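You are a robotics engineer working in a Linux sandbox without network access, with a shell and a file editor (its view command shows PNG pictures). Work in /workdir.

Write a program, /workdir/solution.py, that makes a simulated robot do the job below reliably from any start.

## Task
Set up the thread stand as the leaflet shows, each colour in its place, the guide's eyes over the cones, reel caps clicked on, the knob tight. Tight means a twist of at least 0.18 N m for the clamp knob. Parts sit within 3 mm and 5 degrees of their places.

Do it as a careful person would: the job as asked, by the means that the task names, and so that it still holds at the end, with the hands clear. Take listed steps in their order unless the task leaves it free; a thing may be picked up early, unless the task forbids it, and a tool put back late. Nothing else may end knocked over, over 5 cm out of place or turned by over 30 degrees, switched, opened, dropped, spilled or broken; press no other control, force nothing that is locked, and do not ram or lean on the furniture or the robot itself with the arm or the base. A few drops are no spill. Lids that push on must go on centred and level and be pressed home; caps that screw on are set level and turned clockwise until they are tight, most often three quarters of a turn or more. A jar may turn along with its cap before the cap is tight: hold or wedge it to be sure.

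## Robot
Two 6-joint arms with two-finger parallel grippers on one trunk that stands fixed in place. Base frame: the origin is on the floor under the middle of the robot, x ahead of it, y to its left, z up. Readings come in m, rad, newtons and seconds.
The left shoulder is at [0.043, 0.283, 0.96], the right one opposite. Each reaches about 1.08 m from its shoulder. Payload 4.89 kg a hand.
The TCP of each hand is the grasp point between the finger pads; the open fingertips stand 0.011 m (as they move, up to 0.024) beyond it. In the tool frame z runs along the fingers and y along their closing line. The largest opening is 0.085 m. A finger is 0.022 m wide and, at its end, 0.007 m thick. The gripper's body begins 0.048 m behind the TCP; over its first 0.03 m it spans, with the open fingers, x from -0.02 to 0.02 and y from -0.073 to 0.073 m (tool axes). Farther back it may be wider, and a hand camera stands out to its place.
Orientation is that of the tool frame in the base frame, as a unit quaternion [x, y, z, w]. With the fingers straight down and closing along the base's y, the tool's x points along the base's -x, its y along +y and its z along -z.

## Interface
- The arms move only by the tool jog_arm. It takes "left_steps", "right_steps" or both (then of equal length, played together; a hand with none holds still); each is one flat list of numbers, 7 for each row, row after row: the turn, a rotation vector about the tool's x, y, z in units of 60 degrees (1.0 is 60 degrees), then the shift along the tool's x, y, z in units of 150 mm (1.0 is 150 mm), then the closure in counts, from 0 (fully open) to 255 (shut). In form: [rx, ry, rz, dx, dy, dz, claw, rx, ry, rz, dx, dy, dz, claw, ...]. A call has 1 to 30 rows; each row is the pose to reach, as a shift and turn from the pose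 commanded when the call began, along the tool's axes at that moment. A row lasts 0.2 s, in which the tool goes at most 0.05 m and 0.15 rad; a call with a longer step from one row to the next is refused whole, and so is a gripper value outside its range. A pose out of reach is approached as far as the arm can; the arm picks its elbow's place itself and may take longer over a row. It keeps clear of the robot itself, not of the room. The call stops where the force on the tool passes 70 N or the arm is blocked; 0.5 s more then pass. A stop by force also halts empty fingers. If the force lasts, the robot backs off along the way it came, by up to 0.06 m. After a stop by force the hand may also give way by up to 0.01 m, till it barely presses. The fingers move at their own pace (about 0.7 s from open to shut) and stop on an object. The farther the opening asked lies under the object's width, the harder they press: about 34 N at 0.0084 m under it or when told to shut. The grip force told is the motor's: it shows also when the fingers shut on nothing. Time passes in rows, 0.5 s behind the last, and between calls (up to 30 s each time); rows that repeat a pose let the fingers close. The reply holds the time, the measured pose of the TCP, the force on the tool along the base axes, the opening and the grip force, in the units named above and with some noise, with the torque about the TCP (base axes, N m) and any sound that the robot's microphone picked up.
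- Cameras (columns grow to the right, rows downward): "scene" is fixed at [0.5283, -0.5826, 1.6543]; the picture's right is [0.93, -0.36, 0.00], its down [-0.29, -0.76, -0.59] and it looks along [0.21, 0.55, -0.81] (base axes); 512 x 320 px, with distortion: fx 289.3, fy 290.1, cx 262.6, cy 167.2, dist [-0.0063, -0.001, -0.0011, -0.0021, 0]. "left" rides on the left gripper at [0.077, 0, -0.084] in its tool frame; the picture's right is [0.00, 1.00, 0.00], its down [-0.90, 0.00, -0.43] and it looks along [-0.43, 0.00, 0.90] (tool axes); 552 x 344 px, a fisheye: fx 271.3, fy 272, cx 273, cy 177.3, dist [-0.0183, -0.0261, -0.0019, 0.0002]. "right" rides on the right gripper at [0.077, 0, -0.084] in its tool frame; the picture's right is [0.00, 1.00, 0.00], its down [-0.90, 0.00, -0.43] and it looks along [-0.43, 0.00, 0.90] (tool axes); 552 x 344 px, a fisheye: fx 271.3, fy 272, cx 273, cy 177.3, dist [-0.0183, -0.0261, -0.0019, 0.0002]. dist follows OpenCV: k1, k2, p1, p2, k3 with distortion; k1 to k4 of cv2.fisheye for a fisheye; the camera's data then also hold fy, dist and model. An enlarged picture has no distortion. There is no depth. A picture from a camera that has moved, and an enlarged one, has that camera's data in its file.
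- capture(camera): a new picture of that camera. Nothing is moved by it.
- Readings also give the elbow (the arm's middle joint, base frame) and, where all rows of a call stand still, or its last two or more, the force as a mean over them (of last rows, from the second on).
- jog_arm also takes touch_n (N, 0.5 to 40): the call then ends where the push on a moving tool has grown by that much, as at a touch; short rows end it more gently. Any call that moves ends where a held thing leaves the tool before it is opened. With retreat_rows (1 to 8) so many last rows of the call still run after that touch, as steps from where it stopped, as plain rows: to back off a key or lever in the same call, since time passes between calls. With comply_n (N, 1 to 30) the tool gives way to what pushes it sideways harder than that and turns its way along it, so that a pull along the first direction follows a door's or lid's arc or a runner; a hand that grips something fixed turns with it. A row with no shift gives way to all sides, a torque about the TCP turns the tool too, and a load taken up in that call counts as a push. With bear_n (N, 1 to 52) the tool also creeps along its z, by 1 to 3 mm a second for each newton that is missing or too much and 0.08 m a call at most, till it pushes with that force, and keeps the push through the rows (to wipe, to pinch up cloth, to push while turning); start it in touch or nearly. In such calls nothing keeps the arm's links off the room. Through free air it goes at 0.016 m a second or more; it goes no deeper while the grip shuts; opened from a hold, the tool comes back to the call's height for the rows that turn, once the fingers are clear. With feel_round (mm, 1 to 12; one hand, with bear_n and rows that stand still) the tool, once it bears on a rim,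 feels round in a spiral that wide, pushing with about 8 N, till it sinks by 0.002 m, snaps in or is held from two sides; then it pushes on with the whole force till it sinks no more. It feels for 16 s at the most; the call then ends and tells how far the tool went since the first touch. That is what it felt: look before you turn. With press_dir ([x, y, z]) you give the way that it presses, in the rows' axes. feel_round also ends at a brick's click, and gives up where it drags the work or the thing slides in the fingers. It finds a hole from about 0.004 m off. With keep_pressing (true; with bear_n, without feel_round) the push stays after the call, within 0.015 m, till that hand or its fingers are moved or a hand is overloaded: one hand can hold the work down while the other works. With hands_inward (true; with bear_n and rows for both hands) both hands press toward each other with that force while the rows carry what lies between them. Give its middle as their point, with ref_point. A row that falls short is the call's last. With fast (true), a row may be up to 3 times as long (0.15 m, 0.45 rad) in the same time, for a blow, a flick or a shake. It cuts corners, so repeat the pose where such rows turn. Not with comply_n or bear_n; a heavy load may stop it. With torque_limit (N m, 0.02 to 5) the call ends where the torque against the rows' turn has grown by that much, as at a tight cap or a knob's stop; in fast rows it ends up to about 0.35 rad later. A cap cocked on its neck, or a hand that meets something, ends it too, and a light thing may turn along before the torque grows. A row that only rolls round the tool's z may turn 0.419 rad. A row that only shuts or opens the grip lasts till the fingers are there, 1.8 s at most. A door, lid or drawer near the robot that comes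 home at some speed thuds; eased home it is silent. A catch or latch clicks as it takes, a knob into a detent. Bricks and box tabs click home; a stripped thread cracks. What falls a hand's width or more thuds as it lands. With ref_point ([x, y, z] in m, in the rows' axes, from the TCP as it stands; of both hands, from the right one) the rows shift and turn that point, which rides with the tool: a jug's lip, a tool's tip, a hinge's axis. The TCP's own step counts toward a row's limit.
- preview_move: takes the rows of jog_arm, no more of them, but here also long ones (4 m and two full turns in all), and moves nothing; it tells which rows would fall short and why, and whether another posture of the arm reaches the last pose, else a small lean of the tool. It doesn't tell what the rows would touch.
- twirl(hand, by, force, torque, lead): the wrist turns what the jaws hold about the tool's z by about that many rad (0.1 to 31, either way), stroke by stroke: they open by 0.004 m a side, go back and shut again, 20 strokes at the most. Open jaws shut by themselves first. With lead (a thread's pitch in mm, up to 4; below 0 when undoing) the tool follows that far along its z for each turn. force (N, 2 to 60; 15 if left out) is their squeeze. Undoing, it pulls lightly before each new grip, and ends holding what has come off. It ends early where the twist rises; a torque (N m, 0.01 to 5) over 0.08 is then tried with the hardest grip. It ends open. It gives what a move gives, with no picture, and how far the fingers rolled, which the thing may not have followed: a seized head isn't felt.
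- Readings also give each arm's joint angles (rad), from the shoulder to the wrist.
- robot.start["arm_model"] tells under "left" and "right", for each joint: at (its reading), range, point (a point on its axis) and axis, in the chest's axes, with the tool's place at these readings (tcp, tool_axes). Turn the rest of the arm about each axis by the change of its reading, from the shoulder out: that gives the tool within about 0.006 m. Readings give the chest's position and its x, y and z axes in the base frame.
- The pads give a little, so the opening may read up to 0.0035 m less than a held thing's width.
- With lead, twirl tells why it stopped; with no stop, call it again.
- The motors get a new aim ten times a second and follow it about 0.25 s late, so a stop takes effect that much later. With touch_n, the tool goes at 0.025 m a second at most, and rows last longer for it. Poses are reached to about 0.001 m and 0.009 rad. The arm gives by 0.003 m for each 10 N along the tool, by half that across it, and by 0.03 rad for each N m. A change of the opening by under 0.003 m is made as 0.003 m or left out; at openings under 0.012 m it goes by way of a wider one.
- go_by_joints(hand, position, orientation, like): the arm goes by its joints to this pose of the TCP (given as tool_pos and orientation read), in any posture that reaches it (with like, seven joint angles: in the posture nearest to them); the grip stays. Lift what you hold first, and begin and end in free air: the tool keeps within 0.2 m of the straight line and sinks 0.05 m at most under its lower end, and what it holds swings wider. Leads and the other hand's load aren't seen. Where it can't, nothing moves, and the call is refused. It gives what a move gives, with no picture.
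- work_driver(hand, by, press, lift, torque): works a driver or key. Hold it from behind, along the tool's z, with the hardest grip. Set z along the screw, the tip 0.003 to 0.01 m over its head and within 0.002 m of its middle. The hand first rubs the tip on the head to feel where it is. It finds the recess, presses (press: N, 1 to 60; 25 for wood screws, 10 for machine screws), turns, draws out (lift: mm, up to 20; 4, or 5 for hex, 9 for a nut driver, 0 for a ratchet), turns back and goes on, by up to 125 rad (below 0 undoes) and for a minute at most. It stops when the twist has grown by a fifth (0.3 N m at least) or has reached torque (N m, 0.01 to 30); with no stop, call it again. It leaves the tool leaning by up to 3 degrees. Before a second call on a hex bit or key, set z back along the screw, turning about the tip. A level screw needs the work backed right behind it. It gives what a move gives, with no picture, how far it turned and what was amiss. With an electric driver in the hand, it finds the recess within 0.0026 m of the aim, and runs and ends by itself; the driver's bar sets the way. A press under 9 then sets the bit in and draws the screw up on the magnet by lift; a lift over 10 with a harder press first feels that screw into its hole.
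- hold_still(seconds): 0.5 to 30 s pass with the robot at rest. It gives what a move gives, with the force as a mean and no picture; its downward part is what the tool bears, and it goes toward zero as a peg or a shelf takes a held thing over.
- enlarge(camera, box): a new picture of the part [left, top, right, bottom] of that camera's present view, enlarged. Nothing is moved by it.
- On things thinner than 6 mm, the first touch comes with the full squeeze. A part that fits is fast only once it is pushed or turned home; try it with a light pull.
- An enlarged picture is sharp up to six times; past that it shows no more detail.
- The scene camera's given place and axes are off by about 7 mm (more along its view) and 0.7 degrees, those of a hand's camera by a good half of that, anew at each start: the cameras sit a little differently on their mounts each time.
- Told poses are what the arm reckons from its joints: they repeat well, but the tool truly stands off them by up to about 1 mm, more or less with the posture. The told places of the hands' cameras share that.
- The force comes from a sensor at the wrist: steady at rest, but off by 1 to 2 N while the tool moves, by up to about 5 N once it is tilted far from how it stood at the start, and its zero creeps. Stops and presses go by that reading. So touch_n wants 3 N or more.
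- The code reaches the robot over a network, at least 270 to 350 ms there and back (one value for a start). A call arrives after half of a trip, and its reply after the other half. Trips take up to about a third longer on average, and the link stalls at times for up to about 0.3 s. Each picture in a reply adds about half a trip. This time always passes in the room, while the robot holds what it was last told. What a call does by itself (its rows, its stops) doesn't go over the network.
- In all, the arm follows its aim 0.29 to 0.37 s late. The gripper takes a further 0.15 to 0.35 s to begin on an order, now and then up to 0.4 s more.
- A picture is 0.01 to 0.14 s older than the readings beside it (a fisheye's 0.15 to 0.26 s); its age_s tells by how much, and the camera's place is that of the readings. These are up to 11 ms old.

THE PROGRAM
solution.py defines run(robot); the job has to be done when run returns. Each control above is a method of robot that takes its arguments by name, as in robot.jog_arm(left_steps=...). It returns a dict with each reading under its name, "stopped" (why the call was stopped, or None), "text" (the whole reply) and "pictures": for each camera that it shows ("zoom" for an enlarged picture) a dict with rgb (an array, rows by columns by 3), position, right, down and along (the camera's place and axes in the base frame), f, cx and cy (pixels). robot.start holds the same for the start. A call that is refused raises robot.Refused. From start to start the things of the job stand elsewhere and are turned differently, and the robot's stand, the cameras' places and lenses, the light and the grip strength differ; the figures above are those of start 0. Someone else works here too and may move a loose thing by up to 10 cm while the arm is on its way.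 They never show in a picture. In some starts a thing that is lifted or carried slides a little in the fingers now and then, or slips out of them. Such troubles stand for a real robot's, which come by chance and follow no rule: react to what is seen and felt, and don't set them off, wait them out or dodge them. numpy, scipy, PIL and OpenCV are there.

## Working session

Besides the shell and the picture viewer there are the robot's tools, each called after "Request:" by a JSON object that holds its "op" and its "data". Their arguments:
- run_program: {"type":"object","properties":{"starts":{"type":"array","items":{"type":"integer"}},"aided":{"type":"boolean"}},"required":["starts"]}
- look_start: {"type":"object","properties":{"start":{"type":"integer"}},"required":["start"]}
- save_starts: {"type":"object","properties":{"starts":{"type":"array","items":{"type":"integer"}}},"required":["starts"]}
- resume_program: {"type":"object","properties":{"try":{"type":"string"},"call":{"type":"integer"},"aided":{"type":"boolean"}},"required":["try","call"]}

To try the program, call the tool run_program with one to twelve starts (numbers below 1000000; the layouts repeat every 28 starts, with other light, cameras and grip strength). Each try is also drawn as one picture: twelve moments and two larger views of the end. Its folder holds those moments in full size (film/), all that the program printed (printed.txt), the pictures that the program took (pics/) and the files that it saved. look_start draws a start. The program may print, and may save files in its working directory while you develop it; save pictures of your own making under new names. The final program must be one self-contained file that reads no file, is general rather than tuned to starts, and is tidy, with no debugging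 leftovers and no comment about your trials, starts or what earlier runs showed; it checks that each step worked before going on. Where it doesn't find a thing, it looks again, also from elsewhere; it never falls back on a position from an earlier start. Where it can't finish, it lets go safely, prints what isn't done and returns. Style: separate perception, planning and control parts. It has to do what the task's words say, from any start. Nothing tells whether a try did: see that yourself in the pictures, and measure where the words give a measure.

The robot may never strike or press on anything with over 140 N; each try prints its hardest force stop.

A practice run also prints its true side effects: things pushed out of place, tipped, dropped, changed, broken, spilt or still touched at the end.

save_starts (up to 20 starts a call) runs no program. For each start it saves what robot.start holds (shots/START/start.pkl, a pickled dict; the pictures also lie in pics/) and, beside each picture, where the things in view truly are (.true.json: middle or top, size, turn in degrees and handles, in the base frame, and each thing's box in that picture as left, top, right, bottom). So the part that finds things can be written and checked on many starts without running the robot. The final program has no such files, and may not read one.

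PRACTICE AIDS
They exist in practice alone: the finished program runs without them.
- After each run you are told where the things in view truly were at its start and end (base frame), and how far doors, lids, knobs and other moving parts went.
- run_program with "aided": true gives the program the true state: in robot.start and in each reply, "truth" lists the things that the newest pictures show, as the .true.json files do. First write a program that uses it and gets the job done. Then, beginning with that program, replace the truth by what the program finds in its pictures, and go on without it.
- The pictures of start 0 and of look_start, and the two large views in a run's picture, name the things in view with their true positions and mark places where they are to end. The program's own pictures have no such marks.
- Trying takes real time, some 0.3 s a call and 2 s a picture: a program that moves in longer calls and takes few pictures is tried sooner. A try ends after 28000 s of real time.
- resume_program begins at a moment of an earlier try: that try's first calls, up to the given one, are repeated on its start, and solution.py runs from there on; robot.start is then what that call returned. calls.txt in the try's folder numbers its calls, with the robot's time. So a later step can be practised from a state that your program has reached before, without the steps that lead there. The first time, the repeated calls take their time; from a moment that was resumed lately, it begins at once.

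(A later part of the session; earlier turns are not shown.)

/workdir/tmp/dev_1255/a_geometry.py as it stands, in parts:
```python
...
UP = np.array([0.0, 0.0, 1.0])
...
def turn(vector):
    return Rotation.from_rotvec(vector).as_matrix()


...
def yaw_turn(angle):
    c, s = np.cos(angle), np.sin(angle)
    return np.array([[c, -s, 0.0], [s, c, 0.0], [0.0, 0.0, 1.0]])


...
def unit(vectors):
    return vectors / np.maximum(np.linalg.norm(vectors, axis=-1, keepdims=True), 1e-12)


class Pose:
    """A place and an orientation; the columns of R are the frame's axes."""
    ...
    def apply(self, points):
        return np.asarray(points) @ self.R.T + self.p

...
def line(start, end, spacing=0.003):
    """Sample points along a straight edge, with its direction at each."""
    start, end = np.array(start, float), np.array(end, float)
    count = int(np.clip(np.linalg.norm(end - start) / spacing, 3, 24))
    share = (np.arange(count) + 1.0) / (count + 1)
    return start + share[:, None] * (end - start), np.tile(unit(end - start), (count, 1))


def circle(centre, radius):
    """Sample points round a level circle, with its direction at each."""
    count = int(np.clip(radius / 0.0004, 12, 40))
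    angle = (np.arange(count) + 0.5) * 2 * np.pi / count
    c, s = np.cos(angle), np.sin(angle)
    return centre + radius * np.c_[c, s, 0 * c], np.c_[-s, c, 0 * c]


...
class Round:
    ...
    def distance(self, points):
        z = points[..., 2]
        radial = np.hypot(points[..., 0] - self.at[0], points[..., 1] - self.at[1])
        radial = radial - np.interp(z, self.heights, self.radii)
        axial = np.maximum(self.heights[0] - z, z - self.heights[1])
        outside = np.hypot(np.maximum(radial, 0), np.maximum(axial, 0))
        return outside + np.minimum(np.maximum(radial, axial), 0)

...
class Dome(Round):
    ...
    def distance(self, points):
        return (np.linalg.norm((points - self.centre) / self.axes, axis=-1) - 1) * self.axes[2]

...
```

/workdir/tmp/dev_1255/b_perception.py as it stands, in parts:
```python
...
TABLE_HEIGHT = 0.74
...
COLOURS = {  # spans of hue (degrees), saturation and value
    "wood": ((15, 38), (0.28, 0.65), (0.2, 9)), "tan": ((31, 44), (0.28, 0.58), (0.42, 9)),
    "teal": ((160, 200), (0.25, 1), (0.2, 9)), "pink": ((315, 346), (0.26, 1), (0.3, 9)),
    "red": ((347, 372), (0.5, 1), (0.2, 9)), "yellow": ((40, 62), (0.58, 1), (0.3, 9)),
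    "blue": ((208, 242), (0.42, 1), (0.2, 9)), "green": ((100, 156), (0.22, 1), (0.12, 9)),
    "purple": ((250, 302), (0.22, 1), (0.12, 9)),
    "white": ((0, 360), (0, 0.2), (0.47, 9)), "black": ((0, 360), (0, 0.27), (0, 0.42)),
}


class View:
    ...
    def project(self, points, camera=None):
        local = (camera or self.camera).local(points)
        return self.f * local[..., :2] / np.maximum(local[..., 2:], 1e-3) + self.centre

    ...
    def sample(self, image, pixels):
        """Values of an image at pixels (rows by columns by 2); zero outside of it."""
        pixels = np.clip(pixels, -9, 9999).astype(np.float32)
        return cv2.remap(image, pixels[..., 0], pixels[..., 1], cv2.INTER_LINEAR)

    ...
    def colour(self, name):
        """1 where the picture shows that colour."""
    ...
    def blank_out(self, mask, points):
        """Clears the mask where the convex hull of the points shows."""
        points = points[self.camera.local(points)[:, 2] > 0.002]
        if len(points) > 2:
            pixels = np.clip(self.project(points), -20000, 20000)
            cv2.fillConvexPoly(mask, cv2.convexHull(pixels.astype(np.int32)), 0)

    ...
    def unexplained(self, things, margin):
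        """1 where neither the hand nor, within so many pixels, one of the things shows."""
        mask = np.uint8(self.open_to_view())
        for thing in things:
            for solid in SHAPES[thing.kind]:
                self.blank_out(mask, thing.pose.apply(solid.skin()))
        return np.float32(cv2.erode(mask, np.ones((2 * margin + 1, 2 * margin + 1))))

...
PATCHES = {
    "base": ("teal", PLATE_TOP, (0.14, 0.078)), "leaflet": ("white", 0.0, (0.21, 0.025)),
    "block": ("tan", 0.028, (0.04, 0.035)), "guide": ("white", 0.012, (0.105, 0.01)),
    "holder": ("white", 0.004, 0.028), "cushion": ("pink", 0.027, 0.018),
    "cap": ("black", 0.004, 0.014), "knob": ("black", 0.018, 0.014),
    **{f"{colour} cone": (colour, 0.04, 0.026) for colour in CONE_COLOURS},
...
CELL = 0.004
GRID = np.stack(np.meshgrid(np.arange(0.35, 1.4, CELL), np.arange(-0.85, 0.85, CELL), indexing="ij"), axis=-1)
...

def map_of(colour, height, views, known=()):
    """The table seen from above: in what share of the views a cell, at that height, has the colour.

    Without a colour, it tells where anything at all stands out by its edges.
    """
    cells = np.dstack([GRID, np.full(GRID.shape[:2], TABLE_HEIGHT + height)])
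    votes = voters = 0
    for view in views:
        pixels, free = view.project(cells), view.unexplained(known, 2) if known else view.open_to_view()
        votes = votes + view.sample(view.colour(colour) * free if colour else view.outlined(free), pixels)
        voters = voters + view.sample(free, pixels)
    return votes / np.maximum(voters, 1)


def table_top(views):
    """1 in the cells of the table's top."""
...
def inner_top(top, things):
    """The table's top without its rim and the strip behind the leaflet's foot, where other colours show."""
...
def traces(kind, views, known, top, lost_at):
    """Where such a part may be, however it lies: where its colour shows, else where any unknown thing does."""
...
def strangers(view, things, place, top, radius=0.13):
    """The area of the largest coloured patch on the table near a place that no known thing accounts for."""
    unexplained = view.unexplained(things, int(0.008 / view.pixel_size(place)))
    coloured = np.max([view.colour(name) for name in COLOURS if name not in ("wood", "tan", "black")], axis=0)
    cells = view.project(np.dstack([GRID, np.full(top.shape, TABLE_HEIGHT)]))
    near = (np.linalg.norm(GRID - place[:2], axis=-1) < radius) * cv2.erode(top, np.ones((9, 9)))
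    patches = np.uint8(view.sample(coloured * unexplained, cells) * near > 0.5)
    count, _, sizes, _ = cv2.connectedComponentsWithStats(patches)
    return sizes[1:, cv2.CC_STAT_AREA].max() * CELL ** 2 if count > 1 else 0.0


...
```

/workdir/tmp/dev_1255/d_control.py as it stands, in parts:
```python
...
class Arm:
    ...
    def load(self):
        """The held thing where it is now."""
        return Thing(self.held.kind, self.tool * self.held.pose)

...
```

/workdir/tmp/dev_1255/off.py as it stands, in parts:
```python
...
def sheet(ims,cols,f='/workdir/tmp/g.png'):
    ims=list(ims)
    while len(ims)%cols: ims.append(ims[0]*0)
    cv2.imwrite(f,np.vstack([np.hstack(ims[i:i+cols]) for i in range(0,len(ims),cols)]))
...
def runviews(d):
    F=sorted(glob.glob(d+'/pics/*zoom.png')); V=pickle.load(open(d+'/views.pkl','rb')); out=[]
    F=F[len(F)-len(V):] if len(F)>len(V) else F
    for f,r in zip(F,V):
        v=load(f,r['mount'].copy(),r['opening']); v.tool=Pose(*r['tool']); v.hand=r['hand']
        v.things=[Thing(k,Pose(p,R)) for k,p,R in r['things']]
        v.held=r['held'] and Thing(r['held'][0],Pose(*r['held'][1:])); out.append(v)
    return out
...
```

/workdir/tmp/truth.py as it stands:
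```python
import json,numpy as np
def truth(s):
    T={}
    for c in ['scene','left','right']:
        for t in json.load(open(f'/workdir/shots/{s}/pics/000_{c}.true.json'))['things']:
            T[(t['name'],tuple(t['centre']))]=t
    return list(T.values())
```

```bash
cd /workdir; cat > tmp/t81.py <<'E'
import sys; sys.path.insert(0,'/workdir/dev')
from off import *
COLOURS['grey']=((0,360),(0,0.24),(0.3,9))
CASES=[('037_start0',(9,10,11,12),'mast'),('037_start0',(7,8),'mast'),('037_start9',(9,10,11,12),'mast'),('037_start9',(13,14),'mast'),('037_start9',(25,26),'mast'),
 ('025_start10',(7,8,9,10),'mast'),('025_start25',(7,8,9,10),'mast'),('018_start4',(84,85,86,87),'guide'),('034_start19',(16,17),'mast'),('037_start15',(11,12),'mast')]
ims=[]
for d,idx,kind in CASES:
    V=runviews('runs/'+d)
    v=V[idx[0]]; known=[t for t in V[idx[-1]].things if t.kind!=kind]
    if d=='037_start0' and idx[0]==7: known=[t for t in V[12].things if t.kind!=kind]
    im=(v.rgb[:,:,::-1]*255).astype(np.uint8).copy()
    m=v.colour('grey')*v.unexplained([t for t in known if t.kind!='base'],2)
    im[m>0.5]=(im[m>0.5]*0.5+[127,0,127]).astype(np.uint8)
    ims.append(cv2.resize(im,(460,460)))
sheet(ims,4)
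E
python tmp/t81.py
```

```text
(no output)
```

View /workdir/tmp/g.png

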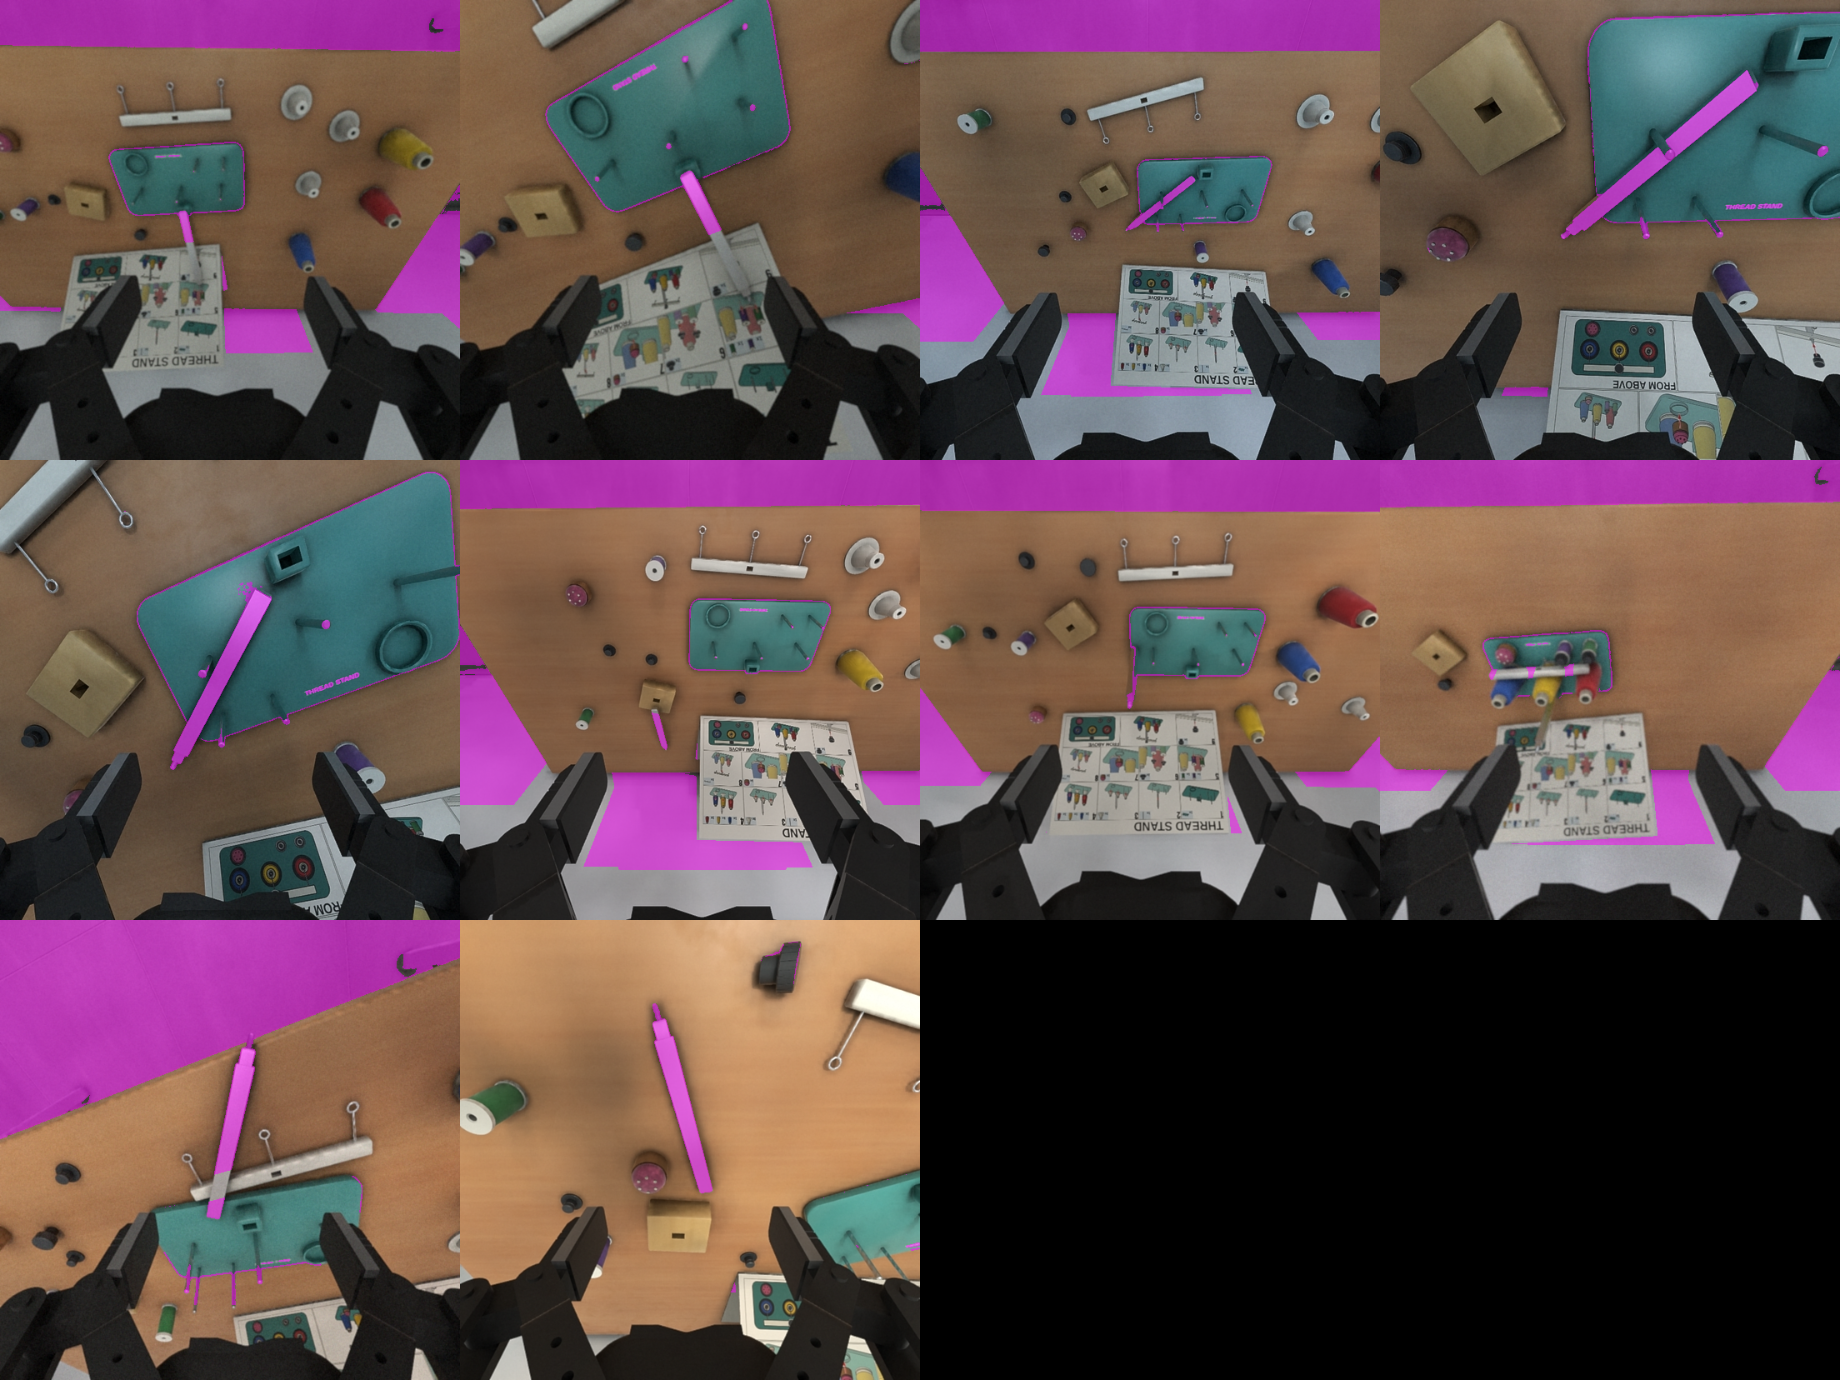

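```bash
cd /workdir; cat > tmp/bar.py <<'E'
COLOURS['grey']=((0,360),(0,0.24),(0.3,9))
BAR_AXES = {"mast": 2, "guide": 0}  # the long axis of the parts that may come to lie across other things


def grey_cloud(views, known, top):
    """Points over the table at which two views or more, and most of those with a free sight, show unknown grey."""
    cells = np.c_[GRID[top > 0], np.full(int(top.sum()), TABLE_HEIGHT)]
    points = cells + np.arange(0.005, 0.14, CELL)[:, None, None] * UP
    votes = voters = 0
    for view in views:
        floor = np.ones(view.rgb.shape[:2], np.uint8)
        view.blank_out(floor, cells[::7])
        free = view.unexplained([thing for thing in known if PATCHES.get(thing.kind, ["white"])[0] in ("white", "black")], 2) * (1 - floor)
        grey = cv2.morphologyEx(view.colour("grey"), cv2.MORPH_OPEN, np.ones((3, 3))) * free
        pixels = view.project(points).reshape(-1, len(cells), 2)
        votes = votes + np.hstack([view.sample(grey, p) for p in np.array_split(pixels, 3, axis=1)])
        voters = voters + np.hstack([view.sample(free, p) for p in np.array_split(pixels, 3, axis=1)])
    cloud = points[(votes > 1.5) & (votes > 0.7 * voters)]
    return cloud[np.min([thing.distance(cloud) for thing in known], axis=0) > 0.002]


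def bar_in(cloud):
    """The middle and the direction of the longest straight run of points in a cloud."""
    best = (0.03, None)
    chance = np.random.default_rng(0)
    for first, second in cloud[chance.integers(len(cloud), size=(1500, 2))] if len(cloud) else ():
        if not 0.02 < np.linalg.norm(second - first) < 0.2:
            continue
        offsets = cloud - (first + second) / 2
        along = offsets @ unit(second - first)
        on_it = ((offsets ** 2).sum(axis=1) - along ** 2 < 0.006 ** 2) & (np.abs(along) < 0.13)
        length = CELL * np.minimum(np.unique(along[on_it] // CELL, return_counts=True)[1] / 4, 1).sum()
        if length > best[0]:
            best = (length, cloud[on_it])
    return best
E
cat > tmp/t82.py <<'E'
import sys; sys.path.insert(0,'/workdir/dev')
from off import *
exec(open('/workdir/tmp/bar.py').read())
CASES=[('037_start0',(9,10,11,12),'mast'),('037_start0',(7,8),'mast'),('037_start9',(9,10,11,12),'mast'),('037_start9',(13,14),'mast'),('037_start9',(25,26),'mast'),
 ('025_start10',(7,8,9,10),'mast'),('025_start25',(7,8,9,10),'mast'),('018_start4',(84,85,86,87),'guide'),('034_start19',(16,17),'mast'),('037_start15',(11,12),'mast'),('037_start19',(9,10,11,12),'mast'),('025_start16',(73,74,75,76),'guide')]
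ims=[]
for d,idx,kind in CASES:
    V=runviews('runs/'+d); top=table_top(V[:4])
    v=V[idx[0]]; known=[t for t in V[idx[-1]].things if t.kind!=kind]
    t0=time.time(); cloud=grey_cloud([V[i] for i in idx],known,cv2.erode(top,np.ones((5,5)))); t1=time.time()
    L,pts=bar_in(cloud)
    im=(v.rgb[:,:,::-1]*255).astype(np.uint8).copy()
    for u in v.project(cloud): cv2.circle(im,tuple(int(x) for x in u),1,(255,0,255),-1)
    if pts is not None:
        m=pts.mean(0); a=np.linalg.eigh(np.cov(pts.T))[1][:,2]; s=(pts-m)@a
        e=v.project(np.array([m+s.min()*a,m+s.max()*a])); cv2.line(im,tuple(int(x) for x in e[0]),tuple(int(x) for x in e[1]),(0,255,0),2)
        print(d,idx,len(cloud),'L %.3f'%L,m+s.min()*a,m+s.max()*a,'%.1f %.1f'%(t1-t0,time.time()-t1))
    else: print(d,idx,len(cloud),None)
    ims.append(cv2.resize(im,(420,420)))
sheet(ims,4)
E
python tmp/t82.py
```

```text
037_start0 (9, 10, 11, 12) 1510 L 0.095 [ 0.9262 -0.4554  0.7456] [ 0.8577 -0.422   0.8397] 0.7 0.0
037_start0 (7, 8) 946 L 0.109 [0.9461 0.0551 0.778 ] [0.8059 0.0299 0.8266] 0.3 0.1
037_start9 (9, 10, 11, 12) 2898 L 0.196 [ 0.9069 -0.1892  0.7647] [ 0.7769 -0.047   0.7651] 0.6 0.1
037_start9 (13, 14) 1730 L 0.199 [ 0.9129 -0.199   0.761 ] [ 0.7774 -0.0425  0.7608] 0.3 0.1
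037_start9 (25, 26) 1996 L 0.200 [ 0.9076 -0.1961  0.7612] [ 0.7747 -0.0454  0.7608] 0.3 0.1
025_start10 (7, 8, 9, 10) 1564 L 0.205 [ 1.1503 -0.2206  0.7464] [ 0.9502 -0.2319  0.7935] 0.7 0.0
025_start25 (7, 8, 9, 10) 2567 L 0.163 [1.1823 0.0376 0.745 ] [1.0247 0.0498 0.7883] 0.5 0.1
018_start4 (84, 85, 86, 87) 2089 L 0.103 [0.8573 0.0495 0.7539] [ 0.7964 -0.0793  0.8748] 0.5 0.1
034_start19 (16, 17) 1220 L 0.157 [0.7863 0.0387 0.7587] [0.6198 0.1343 0.7459] 0.3 0.1
037_start15 (11, 12) 1462 L 0.198 [ 0.8305 -0.324   0.7467] [ 0.6335 -0.3679  0.7467] 0.3 0.1
037_start19 (9, 10, 11, 12) 1779 L 0.200 [ 0.8343 -0.1624  0.7462] [ 0.6806 -0.0317  0.7494] 0.5 0.0
025_start16 (73, 74, 75, 76) 2920 L 0.216 [0.6923 0.1612 0.749 ] [ 0.6215 -0.0392  0.749 ] 0.7 0.1
```

View /workdir/tmp/g.png

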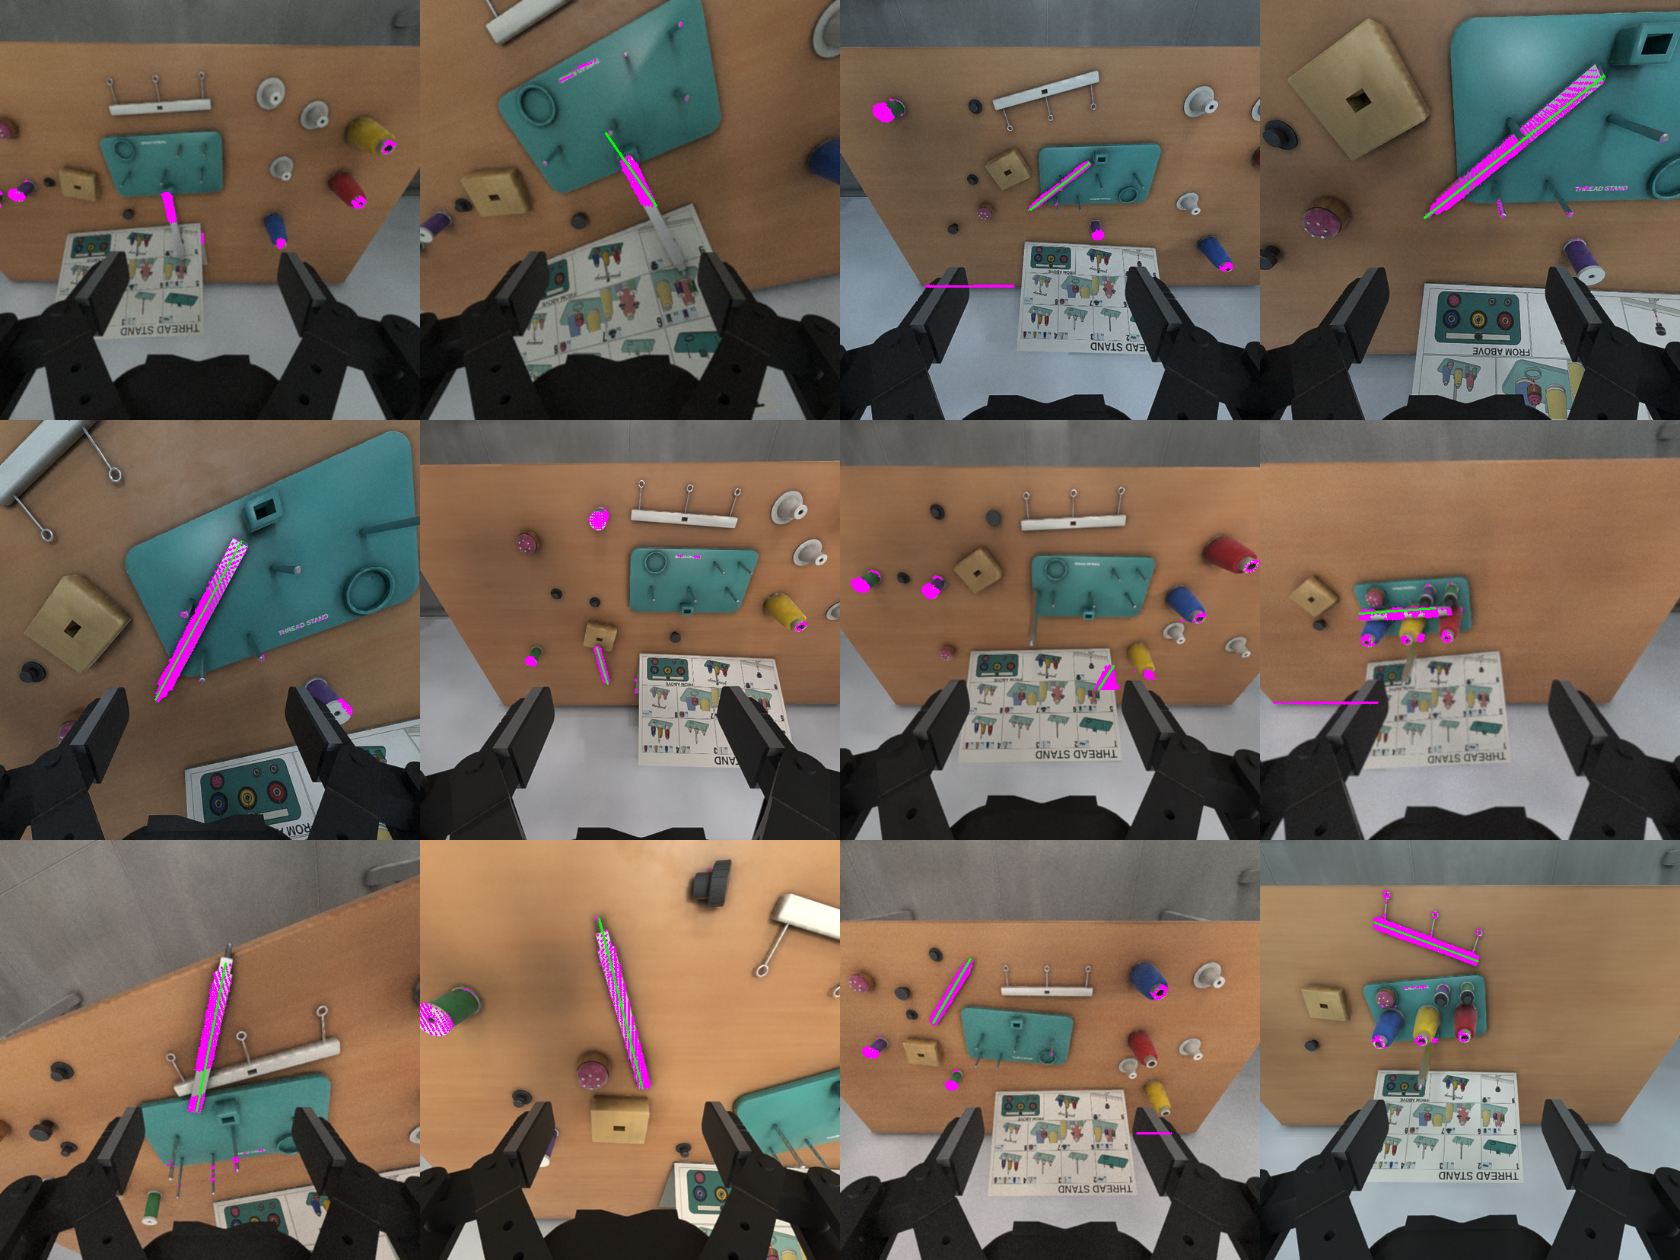

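```bash
cd /workdir; python - <<'E'
import re
p='dev/b_perception.py'; s=open(p).read()
s=s.replace('''"black": ((0, 360), (0, 0.27), (0, 0.42)),
}''','''"black": ((0, 360), (0, 0.27), (0, 0.42)),
    "grey": ((0, 360), (0, 0.24), (0.3, 9)),
}''')
s=s.replace('''def map_of(colour, height, views, known=()):
    """The table seen from above: in what share of the views a cell, at that height, has the colour.
''','''def map_of(colour, height, views, known=(), quorum=1):
    """The table seen from above: in what share of the views a cell, at that height, has the colour.
''')
s=s.replace("return votes / np.maximum(voters, 1)","return votes / np.maximum(voters, quorum)")
s=s.replace('''name not in ("wood", "tan", "black")]''','''name not in ("wood", "tan", "black", "grey")]''')
open(p,'w').write(s)
E
cat > tmp/bar.py <<'E'
from scipy import ndimage
def bars(views, known, top):
    """Long grey things, level or leaning, that nothing known accounts for: poses whose x runs along them."""
    heights, hiding = np.arange(0.005, 0.11, CELL), [thing for thing in known if thing.kind not in ("base", "block")]
    solid = np.array([map_of("grey", height, views, hiding, 2) for height in heights]) * inner_top(top, known) > 0.65
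    labels, count = ndimage.label(ndimage.binary_opening(solid, np.ones((1, 2, 2))), np.ones((3, 3, 3)))
    found = []
    for layers, rows, columns in ndimage.value_indices(labels, ignore_value=0).values():
        points = np.c_[GRID[rows, columns], TABLE_HEIGHT + heights[layers]]
        spreads, axes = np.linalg.eigh(np.cov(points.T))
        if spreads[2] > max(0.01 ** 2, 3 * spreads[1]) and spreads[1] < 0.012 ** 2 and abs(axes[2, 2]) < 0.75:
            x, y, z = axes[:, 2]
            found.append((-spreads[2], Pose(points.mean(axis=0), yaw_turn(np.arctan2(y, x)) @ turn([0, -np.arcsin(z), 0]))))
    return [pose for _, pose in sorted(found, key=lambda pair: pair[0])]
E
cat > tmp/t82.py <<'E'
import sys; sys.path.insert(0,'/workdir/dev')
from off import *
exec(open('/workdir/tmp/bar.py').read())
CASES=[('037_start0',(9,10,11,12),'mast'),('037_start0',(13,14,15,16),'mast'),('037_start0',(7,8),'mast'),('037_start9',(9,10,11,12),'mast'),('037_start9',(13,14),'mast'),('037_start9',(25,26),'mast'),
 ('025_start10',(7,8,9,10),'mast'),('025_start25',(7,8,9,10),'mast'),('025_start25',(14,15,16,17),'mast'),('034_start19',(16,17),'mast'),('037_start15',(11,12),'mast'),('037_start19',(9,10,11,12),'mast')]
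ims=[]
for d,idx,kind in CASES:
    V=runviews('runs/'+d); top=table_top(V[:4])
    v=V[idx[0]]; known=[t for t in V[idx[-1]].things if t.kind!=kind]
    t0=time.time(); B=bars([V[i] for i in idx],known,top); t1=time.time()
    T=traces(kind,[V[i] for i in idx],known,top,np.array([.85,0,.8]))
    im=(v.rgb[:,:,::-1]*255).astype(np.uint8).copy()
    for b in B:
        e=v.project(b.apply(np.array([[-.05,0,0],[.05,0,0]]))); cv2.line(im,tuple(int(x) for x in e[0]),tuple(int(x) for x in e[1]),(0,255,0),2)
    for b in T:
        cv2.circle(im,tuple(int(x) for x in v.project(b.p)),7,(255,0,255),2)
    print(d,idx,[(b.p.round(3).tolist(),b.R[:,0].round(2).tolist()) for b in B],'%.1f'%(t1-t0))
    ims.append(cv2.resize(im,(420,420)))
sheet(ims,4)
E
python tmp/t82.py; python -c "import scipy; print(scipy.__version__)"
```

```text
037_start0 (9, 10, 11, 12) [([0.979, -0.596, 0.835], [-1.0, -0.01, -0.01]), ([0.913, 0.627, 0.835], [-1.0, -0.01, 0.01]), ([1.166, 0.601, 0.824], [-0.75, -0.4, 0.53]), ([0.884, 0.04, 0.797], [-0.95, -0.16, -0.27])] 2.1
037_start0 (13, 14, 15, 16) [([0.584, 0.272, 0.847], [0.0, 1.0, -0.0]), ([0.584, -0.052, 0.849], [0.0, 1.0, 0.0]), ([0.897, 0.043, 0.801], [-0.94, -0.14, -0.3]), ([0.589, -0.533, 0.832], [-0.13, -0.78, -0.61])] 2.1
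037_start0 (7, 8) [] 1.1
037_start9 (9, 10, 11, 12) [] 2.2
037_start9 (13, 14) [] 1.1
037_start9 (25, 26) [] 1.1
025_start10 (7, 8, 9, 10) [([1.037, -0.23, 0.768], [-0.98, -0.05, 0.2]), ([0.996, -0.168, 0.839], [-0.98, -0.14, 0.13])] 2.2
025_start25 (7, 8, 9, 10) [([1.185, -0.642, 0.826], [-0.75, 0.49, 0.43]), ([1.134, 0.534, 0.787], [-0.68, -0.5, 0.54])] 2.2
025_start25 (14, 15, 16, 17) [([1.183, -0.645, 0.827], [-0.76, 0.48, 0.43]), ([1.136, 0.537, 0.782], [-0.68, -0.5, 0.53])] 2.2
034_start19 (16, 17) [([0.678, 0.099, 0.76], [-0.87, 0.5, -0.02]), ([0.768, 0.046, 0.764], [-0.66, 0.14, 0.74])] 1.1
037_start15 (11, 12) [([0.737, -0.341, 0.756], [-0.97, -0.24, 0.0])] 1.1
037_start19 (9, 10, 11, 12) [([0.954, -0.553, 0.834], [-1.0, 0.0, 0.02]), ([0.757, -0.099, 0.757], [-0.75, 0.66, 0.01]), ([1.216, 0.655, 0.831], [-0.78, -0.51, 0.36]), ([0.783, -0.554, 0.833], [-1.0, 0.01, -0.04]), ([1.291, -0.086, 0.836], [-0.93, 0.29, 0.23])] 2.2
1.16.1
```

View /workdir/tmp/g.png

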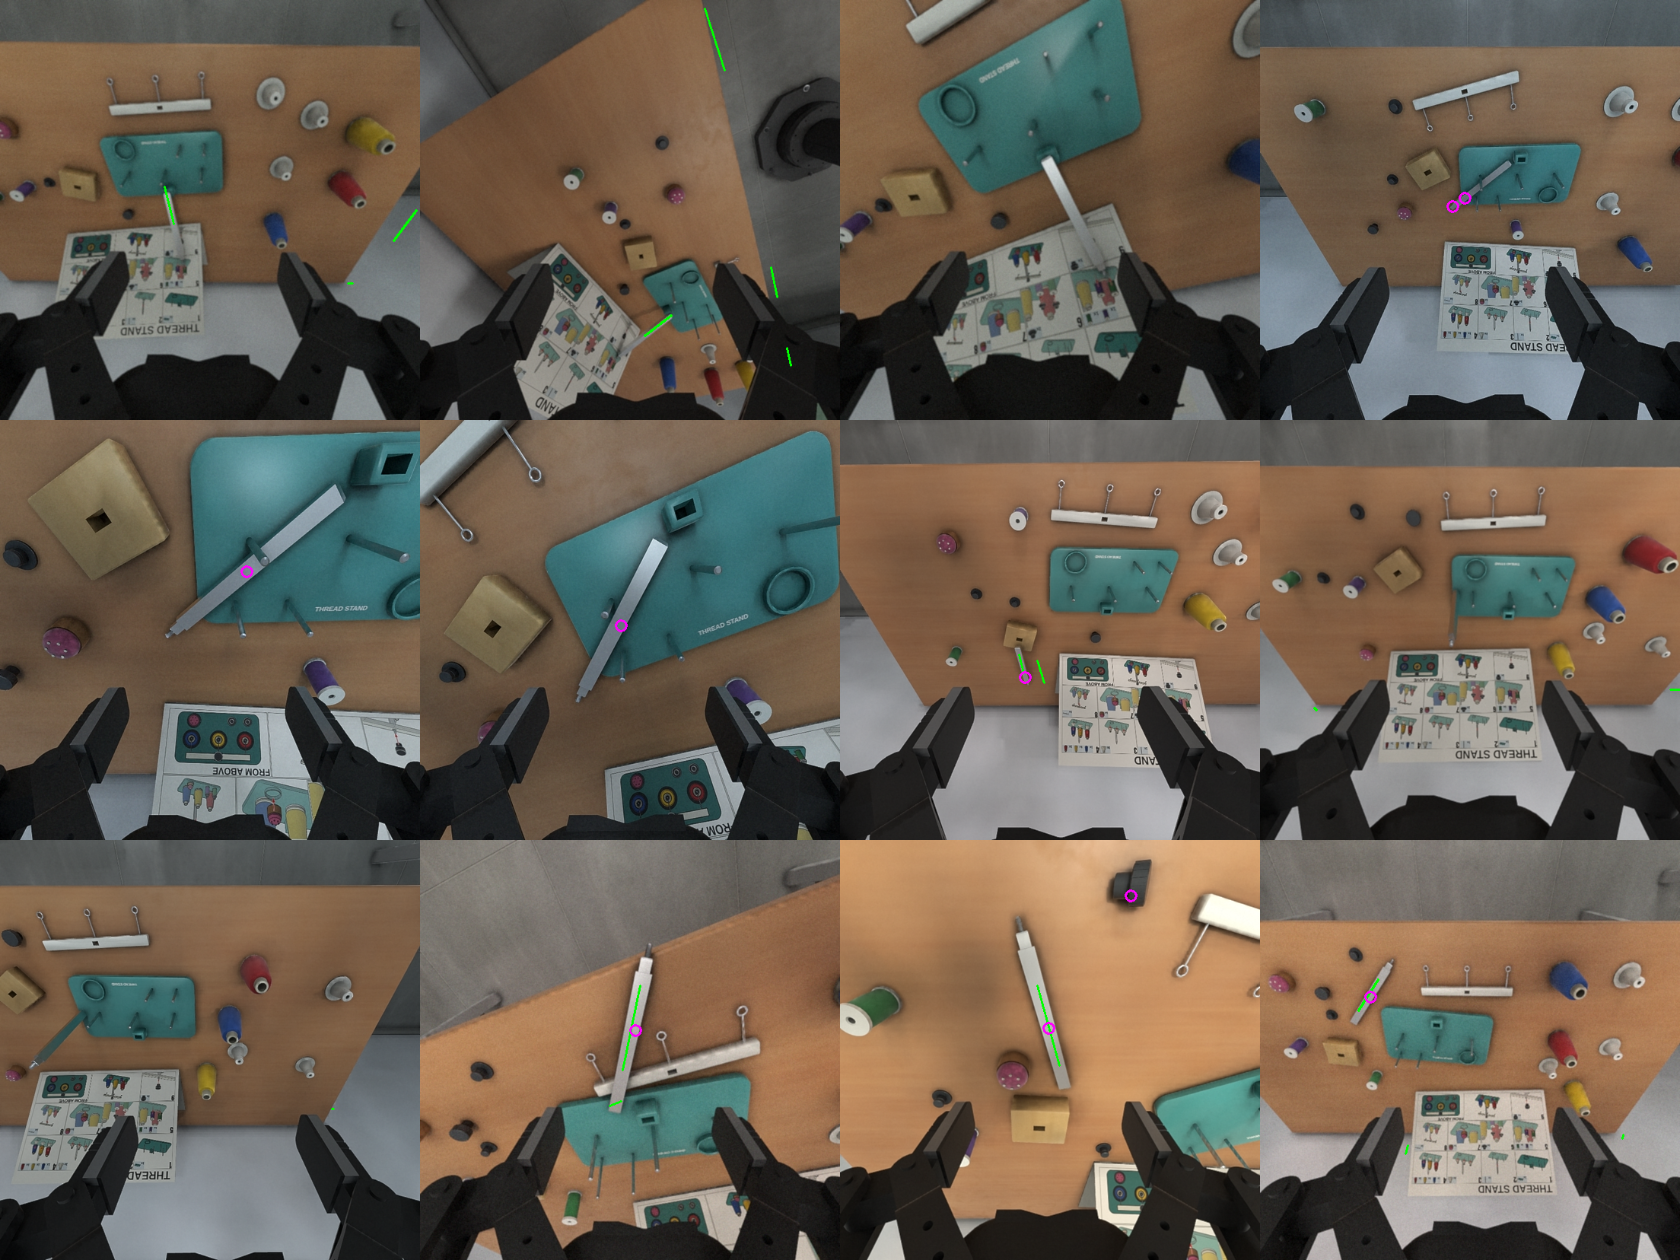

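```bash
cd /workdir; python - <<'E'
import pickle,glob
for d in sorted(glob.glob('runs/*/truths.pkl')):
    try: T=pickle.load(open(d,'rb'))
    except Exception as e: print(d,e); continue
    log=open(d.replace('truths.pkl','log.txt')).read() if glob.glob(d.replace('truths.pkl','log.txt')) else ''
    if 'DROP mast' not in log and '016' not in d: continue
    print(d,type(T),len(T))
    items=T if isinstance(T,list) else list(T.values())
    seen=None
    for i,t in enumerate(items):
        L=t if isinstance(t,list) else t[-1] if isinstance(t,tuple) else []
        for x in L or []:
            if isinstance(x,dict) and x.get('name')=='guide mast':
                s=str({k:x[k] for k in x if k in('centre','size','yaw','tilt','foot_top_z','tipped')})
                if s!=seen: print('  ',i,s); seen=s
E
grep -h "DROP mast" runs/*/log.txt | wc -l; grep -l "mast has slipped\|mast: the .* arm was stopped" runs/*/printed.txt
```

```text
runs/016_start0/truths.pkl <class 'list'> 15
   0 {'centre': [0.848, -0.189, 0.849], 'size': [0.016, 0.01, 0.205], 'yaw': -104.0, 'tilt': 0, 'foot_top_z': [0.746, 0.951]}
   9 {'centre': [0.625, -0.188, 0.746], 'size': [0.016, 0.01, 0.205], 'yaw': 169.0, 'tilt': 90, 'foot_top_z': [0.74, 0.753]}
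runs/016_start2/truths.pkl <class 'list'> 15
   0 {'centre': [0.867, -0.276, 0.849], 'size': [0.016, 0.01, 0.205], 'yaw': -100.0, 'tilt': 0, 'foot_top_z': [0.746, 0.951]}
   9 {'centre': [0.674, -0.114, 0.746], 'size': [0.016, 0.01, 0.205], 'yaw': 13.0, 'tilt': 90, 'foot_top_z': [0.74, 0.753]}
runs/016_start7/truths.pkl <class 'list'> 14
   0 {'centre': [0.787, -0.154, 0.849], 'size': [0.016, 0.01, 0.205], 'yaw': -96.0, 'tilt': 0, 'foot_top_z': [0.746, 0.951]}
   8 {'centre': [0.705, -0.107, 0.748], 'size': [0.016, 0.01, 0.205], 'yaw': -86.0, 'tilt': 90, 'foot_top_z': [0.74, 0.756]}
runs/018_start6/truths.pkl <class 'list'> 4
   0 {'centre': [0.689, -0.159, 0.745], 'size': [0.016, 0.01, 0.205], 'yaw': -88.0, 'tilt': 90, 'foot_top_z': [0.74, 0.75]}
   1 {'centre': [0.851, 0.01, 0.857], 'size': [0.016, 0.01, 0.205], 'yaw': 93.0, 'tilt': 0, 'foot_top_z': [0.754, 0.959]}
   2 {'centre': [0.85, 0.01, 0.857], 'size': [0.016, 0.01, 0.205], 'yaw': 93.0, 'tilt': 0, 'foot_top_z': [0.754, 0.959]}
   3 {'centre': [0.847, 0.009, 0.857], 'size': [0.016, 0.01, 0.205], 'yaw': 93.0, 'tilt': 2, 'foot_top_z': [0.754, 0.96]}
runs/025_start10/truths.pkl <class 'list'> 3
   0 {'centre': [1.056, -0.227, 0.761], 'size': [0.016, 0.01, 0.205], 'yaw': -87.0, 'tilt': 101, 'foot_top_z': [0.737, 0.786]}
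   1 {'centre': [0.921, 0.005, 0.77], 'size': [0.016, 0.01, 0.205], 'yaw': 89.0, 'tilt': 75, 'foot_top_z': [0.739, 0.801]}
runs/025_start19/truths.pkl <class 'list'> 3
   0 {'centre': [0.919, -0.216, 0.849], 'size': [0.016, 0.01, 0.205], 'yaw': -99.0, 'tilt': 0, 'foot_top_z': [0.746, 0.951]}
   1 {'centre': [0.82, 0.054, 0.857], 'size': [0.016, 0.01, 0.205], 'yaw': -96.0, 'tilt': 0, 'foot_top_z': [0.754, 0.959]}
runs/025_start25/truths.pkl <class 'list'> 1
   0 {'centre': [0.804, -0.17, 0.857], 'size': [0.016, 0.01, 0.205], 'yaw': 20.0, 'tilt': 0, 'foot_top_z': [0.754, 0.959]}
runs/025_start5/truths.pkl <class 'list'> 2
   0 {'centre': [0.831, -0.263, 0.849], 'size': [0.016, 0.01, 0.205], 'yaw': -92.0, 'tilt': 0, 'foot_top_z': [0.746, 0.951]}
   1 {'centre': [0.862, 0.016, 0.857], 'size': [0.016, 0.01, 0.205], 'yaw': -92.0, 'tilt': 0, 'foot_top_z': [0.754, 0.959]}
11
runs/018_start6/printed.txt
runs/025_start10/printed.txt
runs/025_start19/printed.txt
runs/025_start25/printed.txt
runs/025_start5/printed.txt
runs/034_start19/printed.txt
runs/037_start0/printed.txt
runs/037_start15/printed.txt
runs/037_start19/printed.txt
runs/037_start2/printed.txt
runs/037_start8/printed.txt
runs/037_start9/printed.txt
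```

```bash
cd /workdir; cat > tmp/bar.py <<'E'
def grey_cloud(views, known, top):
    """Points over the table at which two views or more, and most of those with a free sight, show unknown grey."""
    cells = np.dstack([GRID, np.full(top.shape, TABLE_HEIGHT)])
    layers = cells + np.arange(0.005, 0.11, CELL)[:, None, None, None] * UP
    votes = voters = 0
    for view in views:
        floor = np.ones(view.rgb.shape[:2], np.uint8)
        view.blank_out(floor, cells[cv2.erode(top, np.ones((7, 7))) > 0])
        free = view.unexplained([thing for thing in known if thing.kind not in ("base", "block")], 3) * (1 - floor)
        grey = cv2.morphologyEx(view.colour("grey"), cv2.MORPH_OPEN, np.ones((3, 3))) * free
        pixels = view.project(np.vstack(layers))
        votes, voters = votes + view.sample(grey, pixels), voters + view.sample(free, pixels)
    return np.vstack(layers)[(votes > np.maximum(1.5, 0.7 * voters)) * np.vstack(len(layers) * [inner_top(top, known)]) > 0]


def bar_in(cloud):
    """The longest straight run of points in a cloud, as a pose in its middle whose x runs along it; or None."""
    best = (0.035, None)
    for first, second in cloud[np.random.default_rng(0).integers(len(cloud), size=(3000, 2))] if len(cloud) else ():
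        length, way = np.linalg.norm(second - first), unit(second - first)
        if best[0] < length < 0.22 and abs(way[2]) < 0.75:
            along = (cloud - first) @ way
            on_it = (((cloud - first) ** 2).sum(axis=1) - along ** 2 < 0.007 ** 2) & (along > 0) & (along < length)
            filled = CELL * np.minimum(np.bincount(np.int32(along[on_it] / CELL)) / 6, 1).sum()
            best = max(best, (1.5 * filled - 0.5 * length, cloud[on_it]), key=lambda pair: pair[0])
    if best[1] is None:
        return None
    x, y, z = np.linalg.eigh(np.cov(best[1].T))[1][:, 2]
    return Pose(best[1].mean(axis=0), yaw_turn(np.arctan2(y, x)) @ turn([0, -np.arcsin(z), 0]))
E
cat > tmp/t82.py <<'E'
import sys; sys.path.insert(0,'/workdir/dev')
from off import *
exec(open('/workdir/tmp/bar.py').read())
CASES=[('037_start0',(9,10,11,12),'mast'),('037_start0',(13,14,15,16),'mast'),('037_start0',(7,8),'mast'),('037_start9',(9,10,11,12),'mast'),('037_start9',(13,14),'mast'),('037_start9',(25,26),'mast'),
 ('025_start10',(7,8,9,10),'mast'),('025_start25',(7,8,9,10),'mast'),('037_start0',(17,18,19,20),'mast'),('034_start19',(16,17),'mast'),('037_start15',(11,12),'mast'),('037_start19',(9,10,11,12),'mast')]
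ims=[]
for d,idx,kind in CASES:
    V=runviews('runs/'+d); top=table_top(V[:4])
    v=V[idx[0]]; known=[t for t in V[idx[-1]].things if t.kind!=kind]
    t0=time.time(); C=grey_cloud([V[i] for i in idx],known,top); b=bar_in(C); t1=time.time()
    im=(v.rgb[:,:,::-1]*255).astype(np.uint8).copy()
    for u in v.project(C): cv2.circle(im,tuple(int(x) for x in u),1,(255,0,255),-1)
    if b:
        e=v.project(b.apply(np.array([[-.05,0,0],[.05,0,0]]))); cv2.line(im,tuple(int(x) for x in e[0]),tuple(int(x) for x in e[1]),(0,255,0),2)
    print(d,idx,len(C),b and (b.p.round(3).tolist(),b.R[:,0].round(2).tolist()),'%.1f'%(t1-t0))
    ims.append(cv2.resize(im,(360,360)))
sheet(ims,4)
E
python tmp/t82.py
```

```text
037_start0 (9, 10, 11, 12) 584 ([0.888, 0.04, 0.799], [-1.0, -0.07, 0.03]) 1.7
037_start0 (13, 14, 15, 16) 676 ([0.896, 0.04, 0.797], [-0.95, -0.14, -0.27]) 1.5
037_start0 (7, 8) 1045 ([0.893, 0.044, 0.802], [-0.91, -0.21, 0.36]) 0.8
037_start9 (9, 10, 11, 12) 1509 ([0.844, -0.119, 0.761], [-0.66, 0.75, -0.0]) 1.5
037_start9 (13, 14) 2203 ([0.839, -0.117, 0.763], [-0.65, 0.76, -0.06]) 0.9
037_start9 (25, 26) 2402 ([0.843, -0.123, 0.765], [-0.68, 0.72, 0.13]) 0.6
025_start10 (7, 8, 9, 10) 951 ([1.049, -0.23, 0.765], [-0.98, -0.04, 0.21]) 1.3
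025_start25 (7, 8, 9, 10) 16 None 1.0
037_start0 (17, 18, 19, 20) 410 ([0.89, 0.043, 0.802], [-0.92, -0.22, -0.32]) 1.5
034_start19 (16, 17) 1194 ([0.69, 0.096, 0.755], [-0.85, 0.51, -0.1]) 0.9
037_start15 (11, 12) 1197 ([0.737, -0.34, 0.753], [-0.97, -0.23, 0.04]) 0.6
037_start19 (9, 10, 11, 12) 1004 ([0.764, -0.102, 0.749], [-0.77, 0.63, 0.0]) 1.4
```

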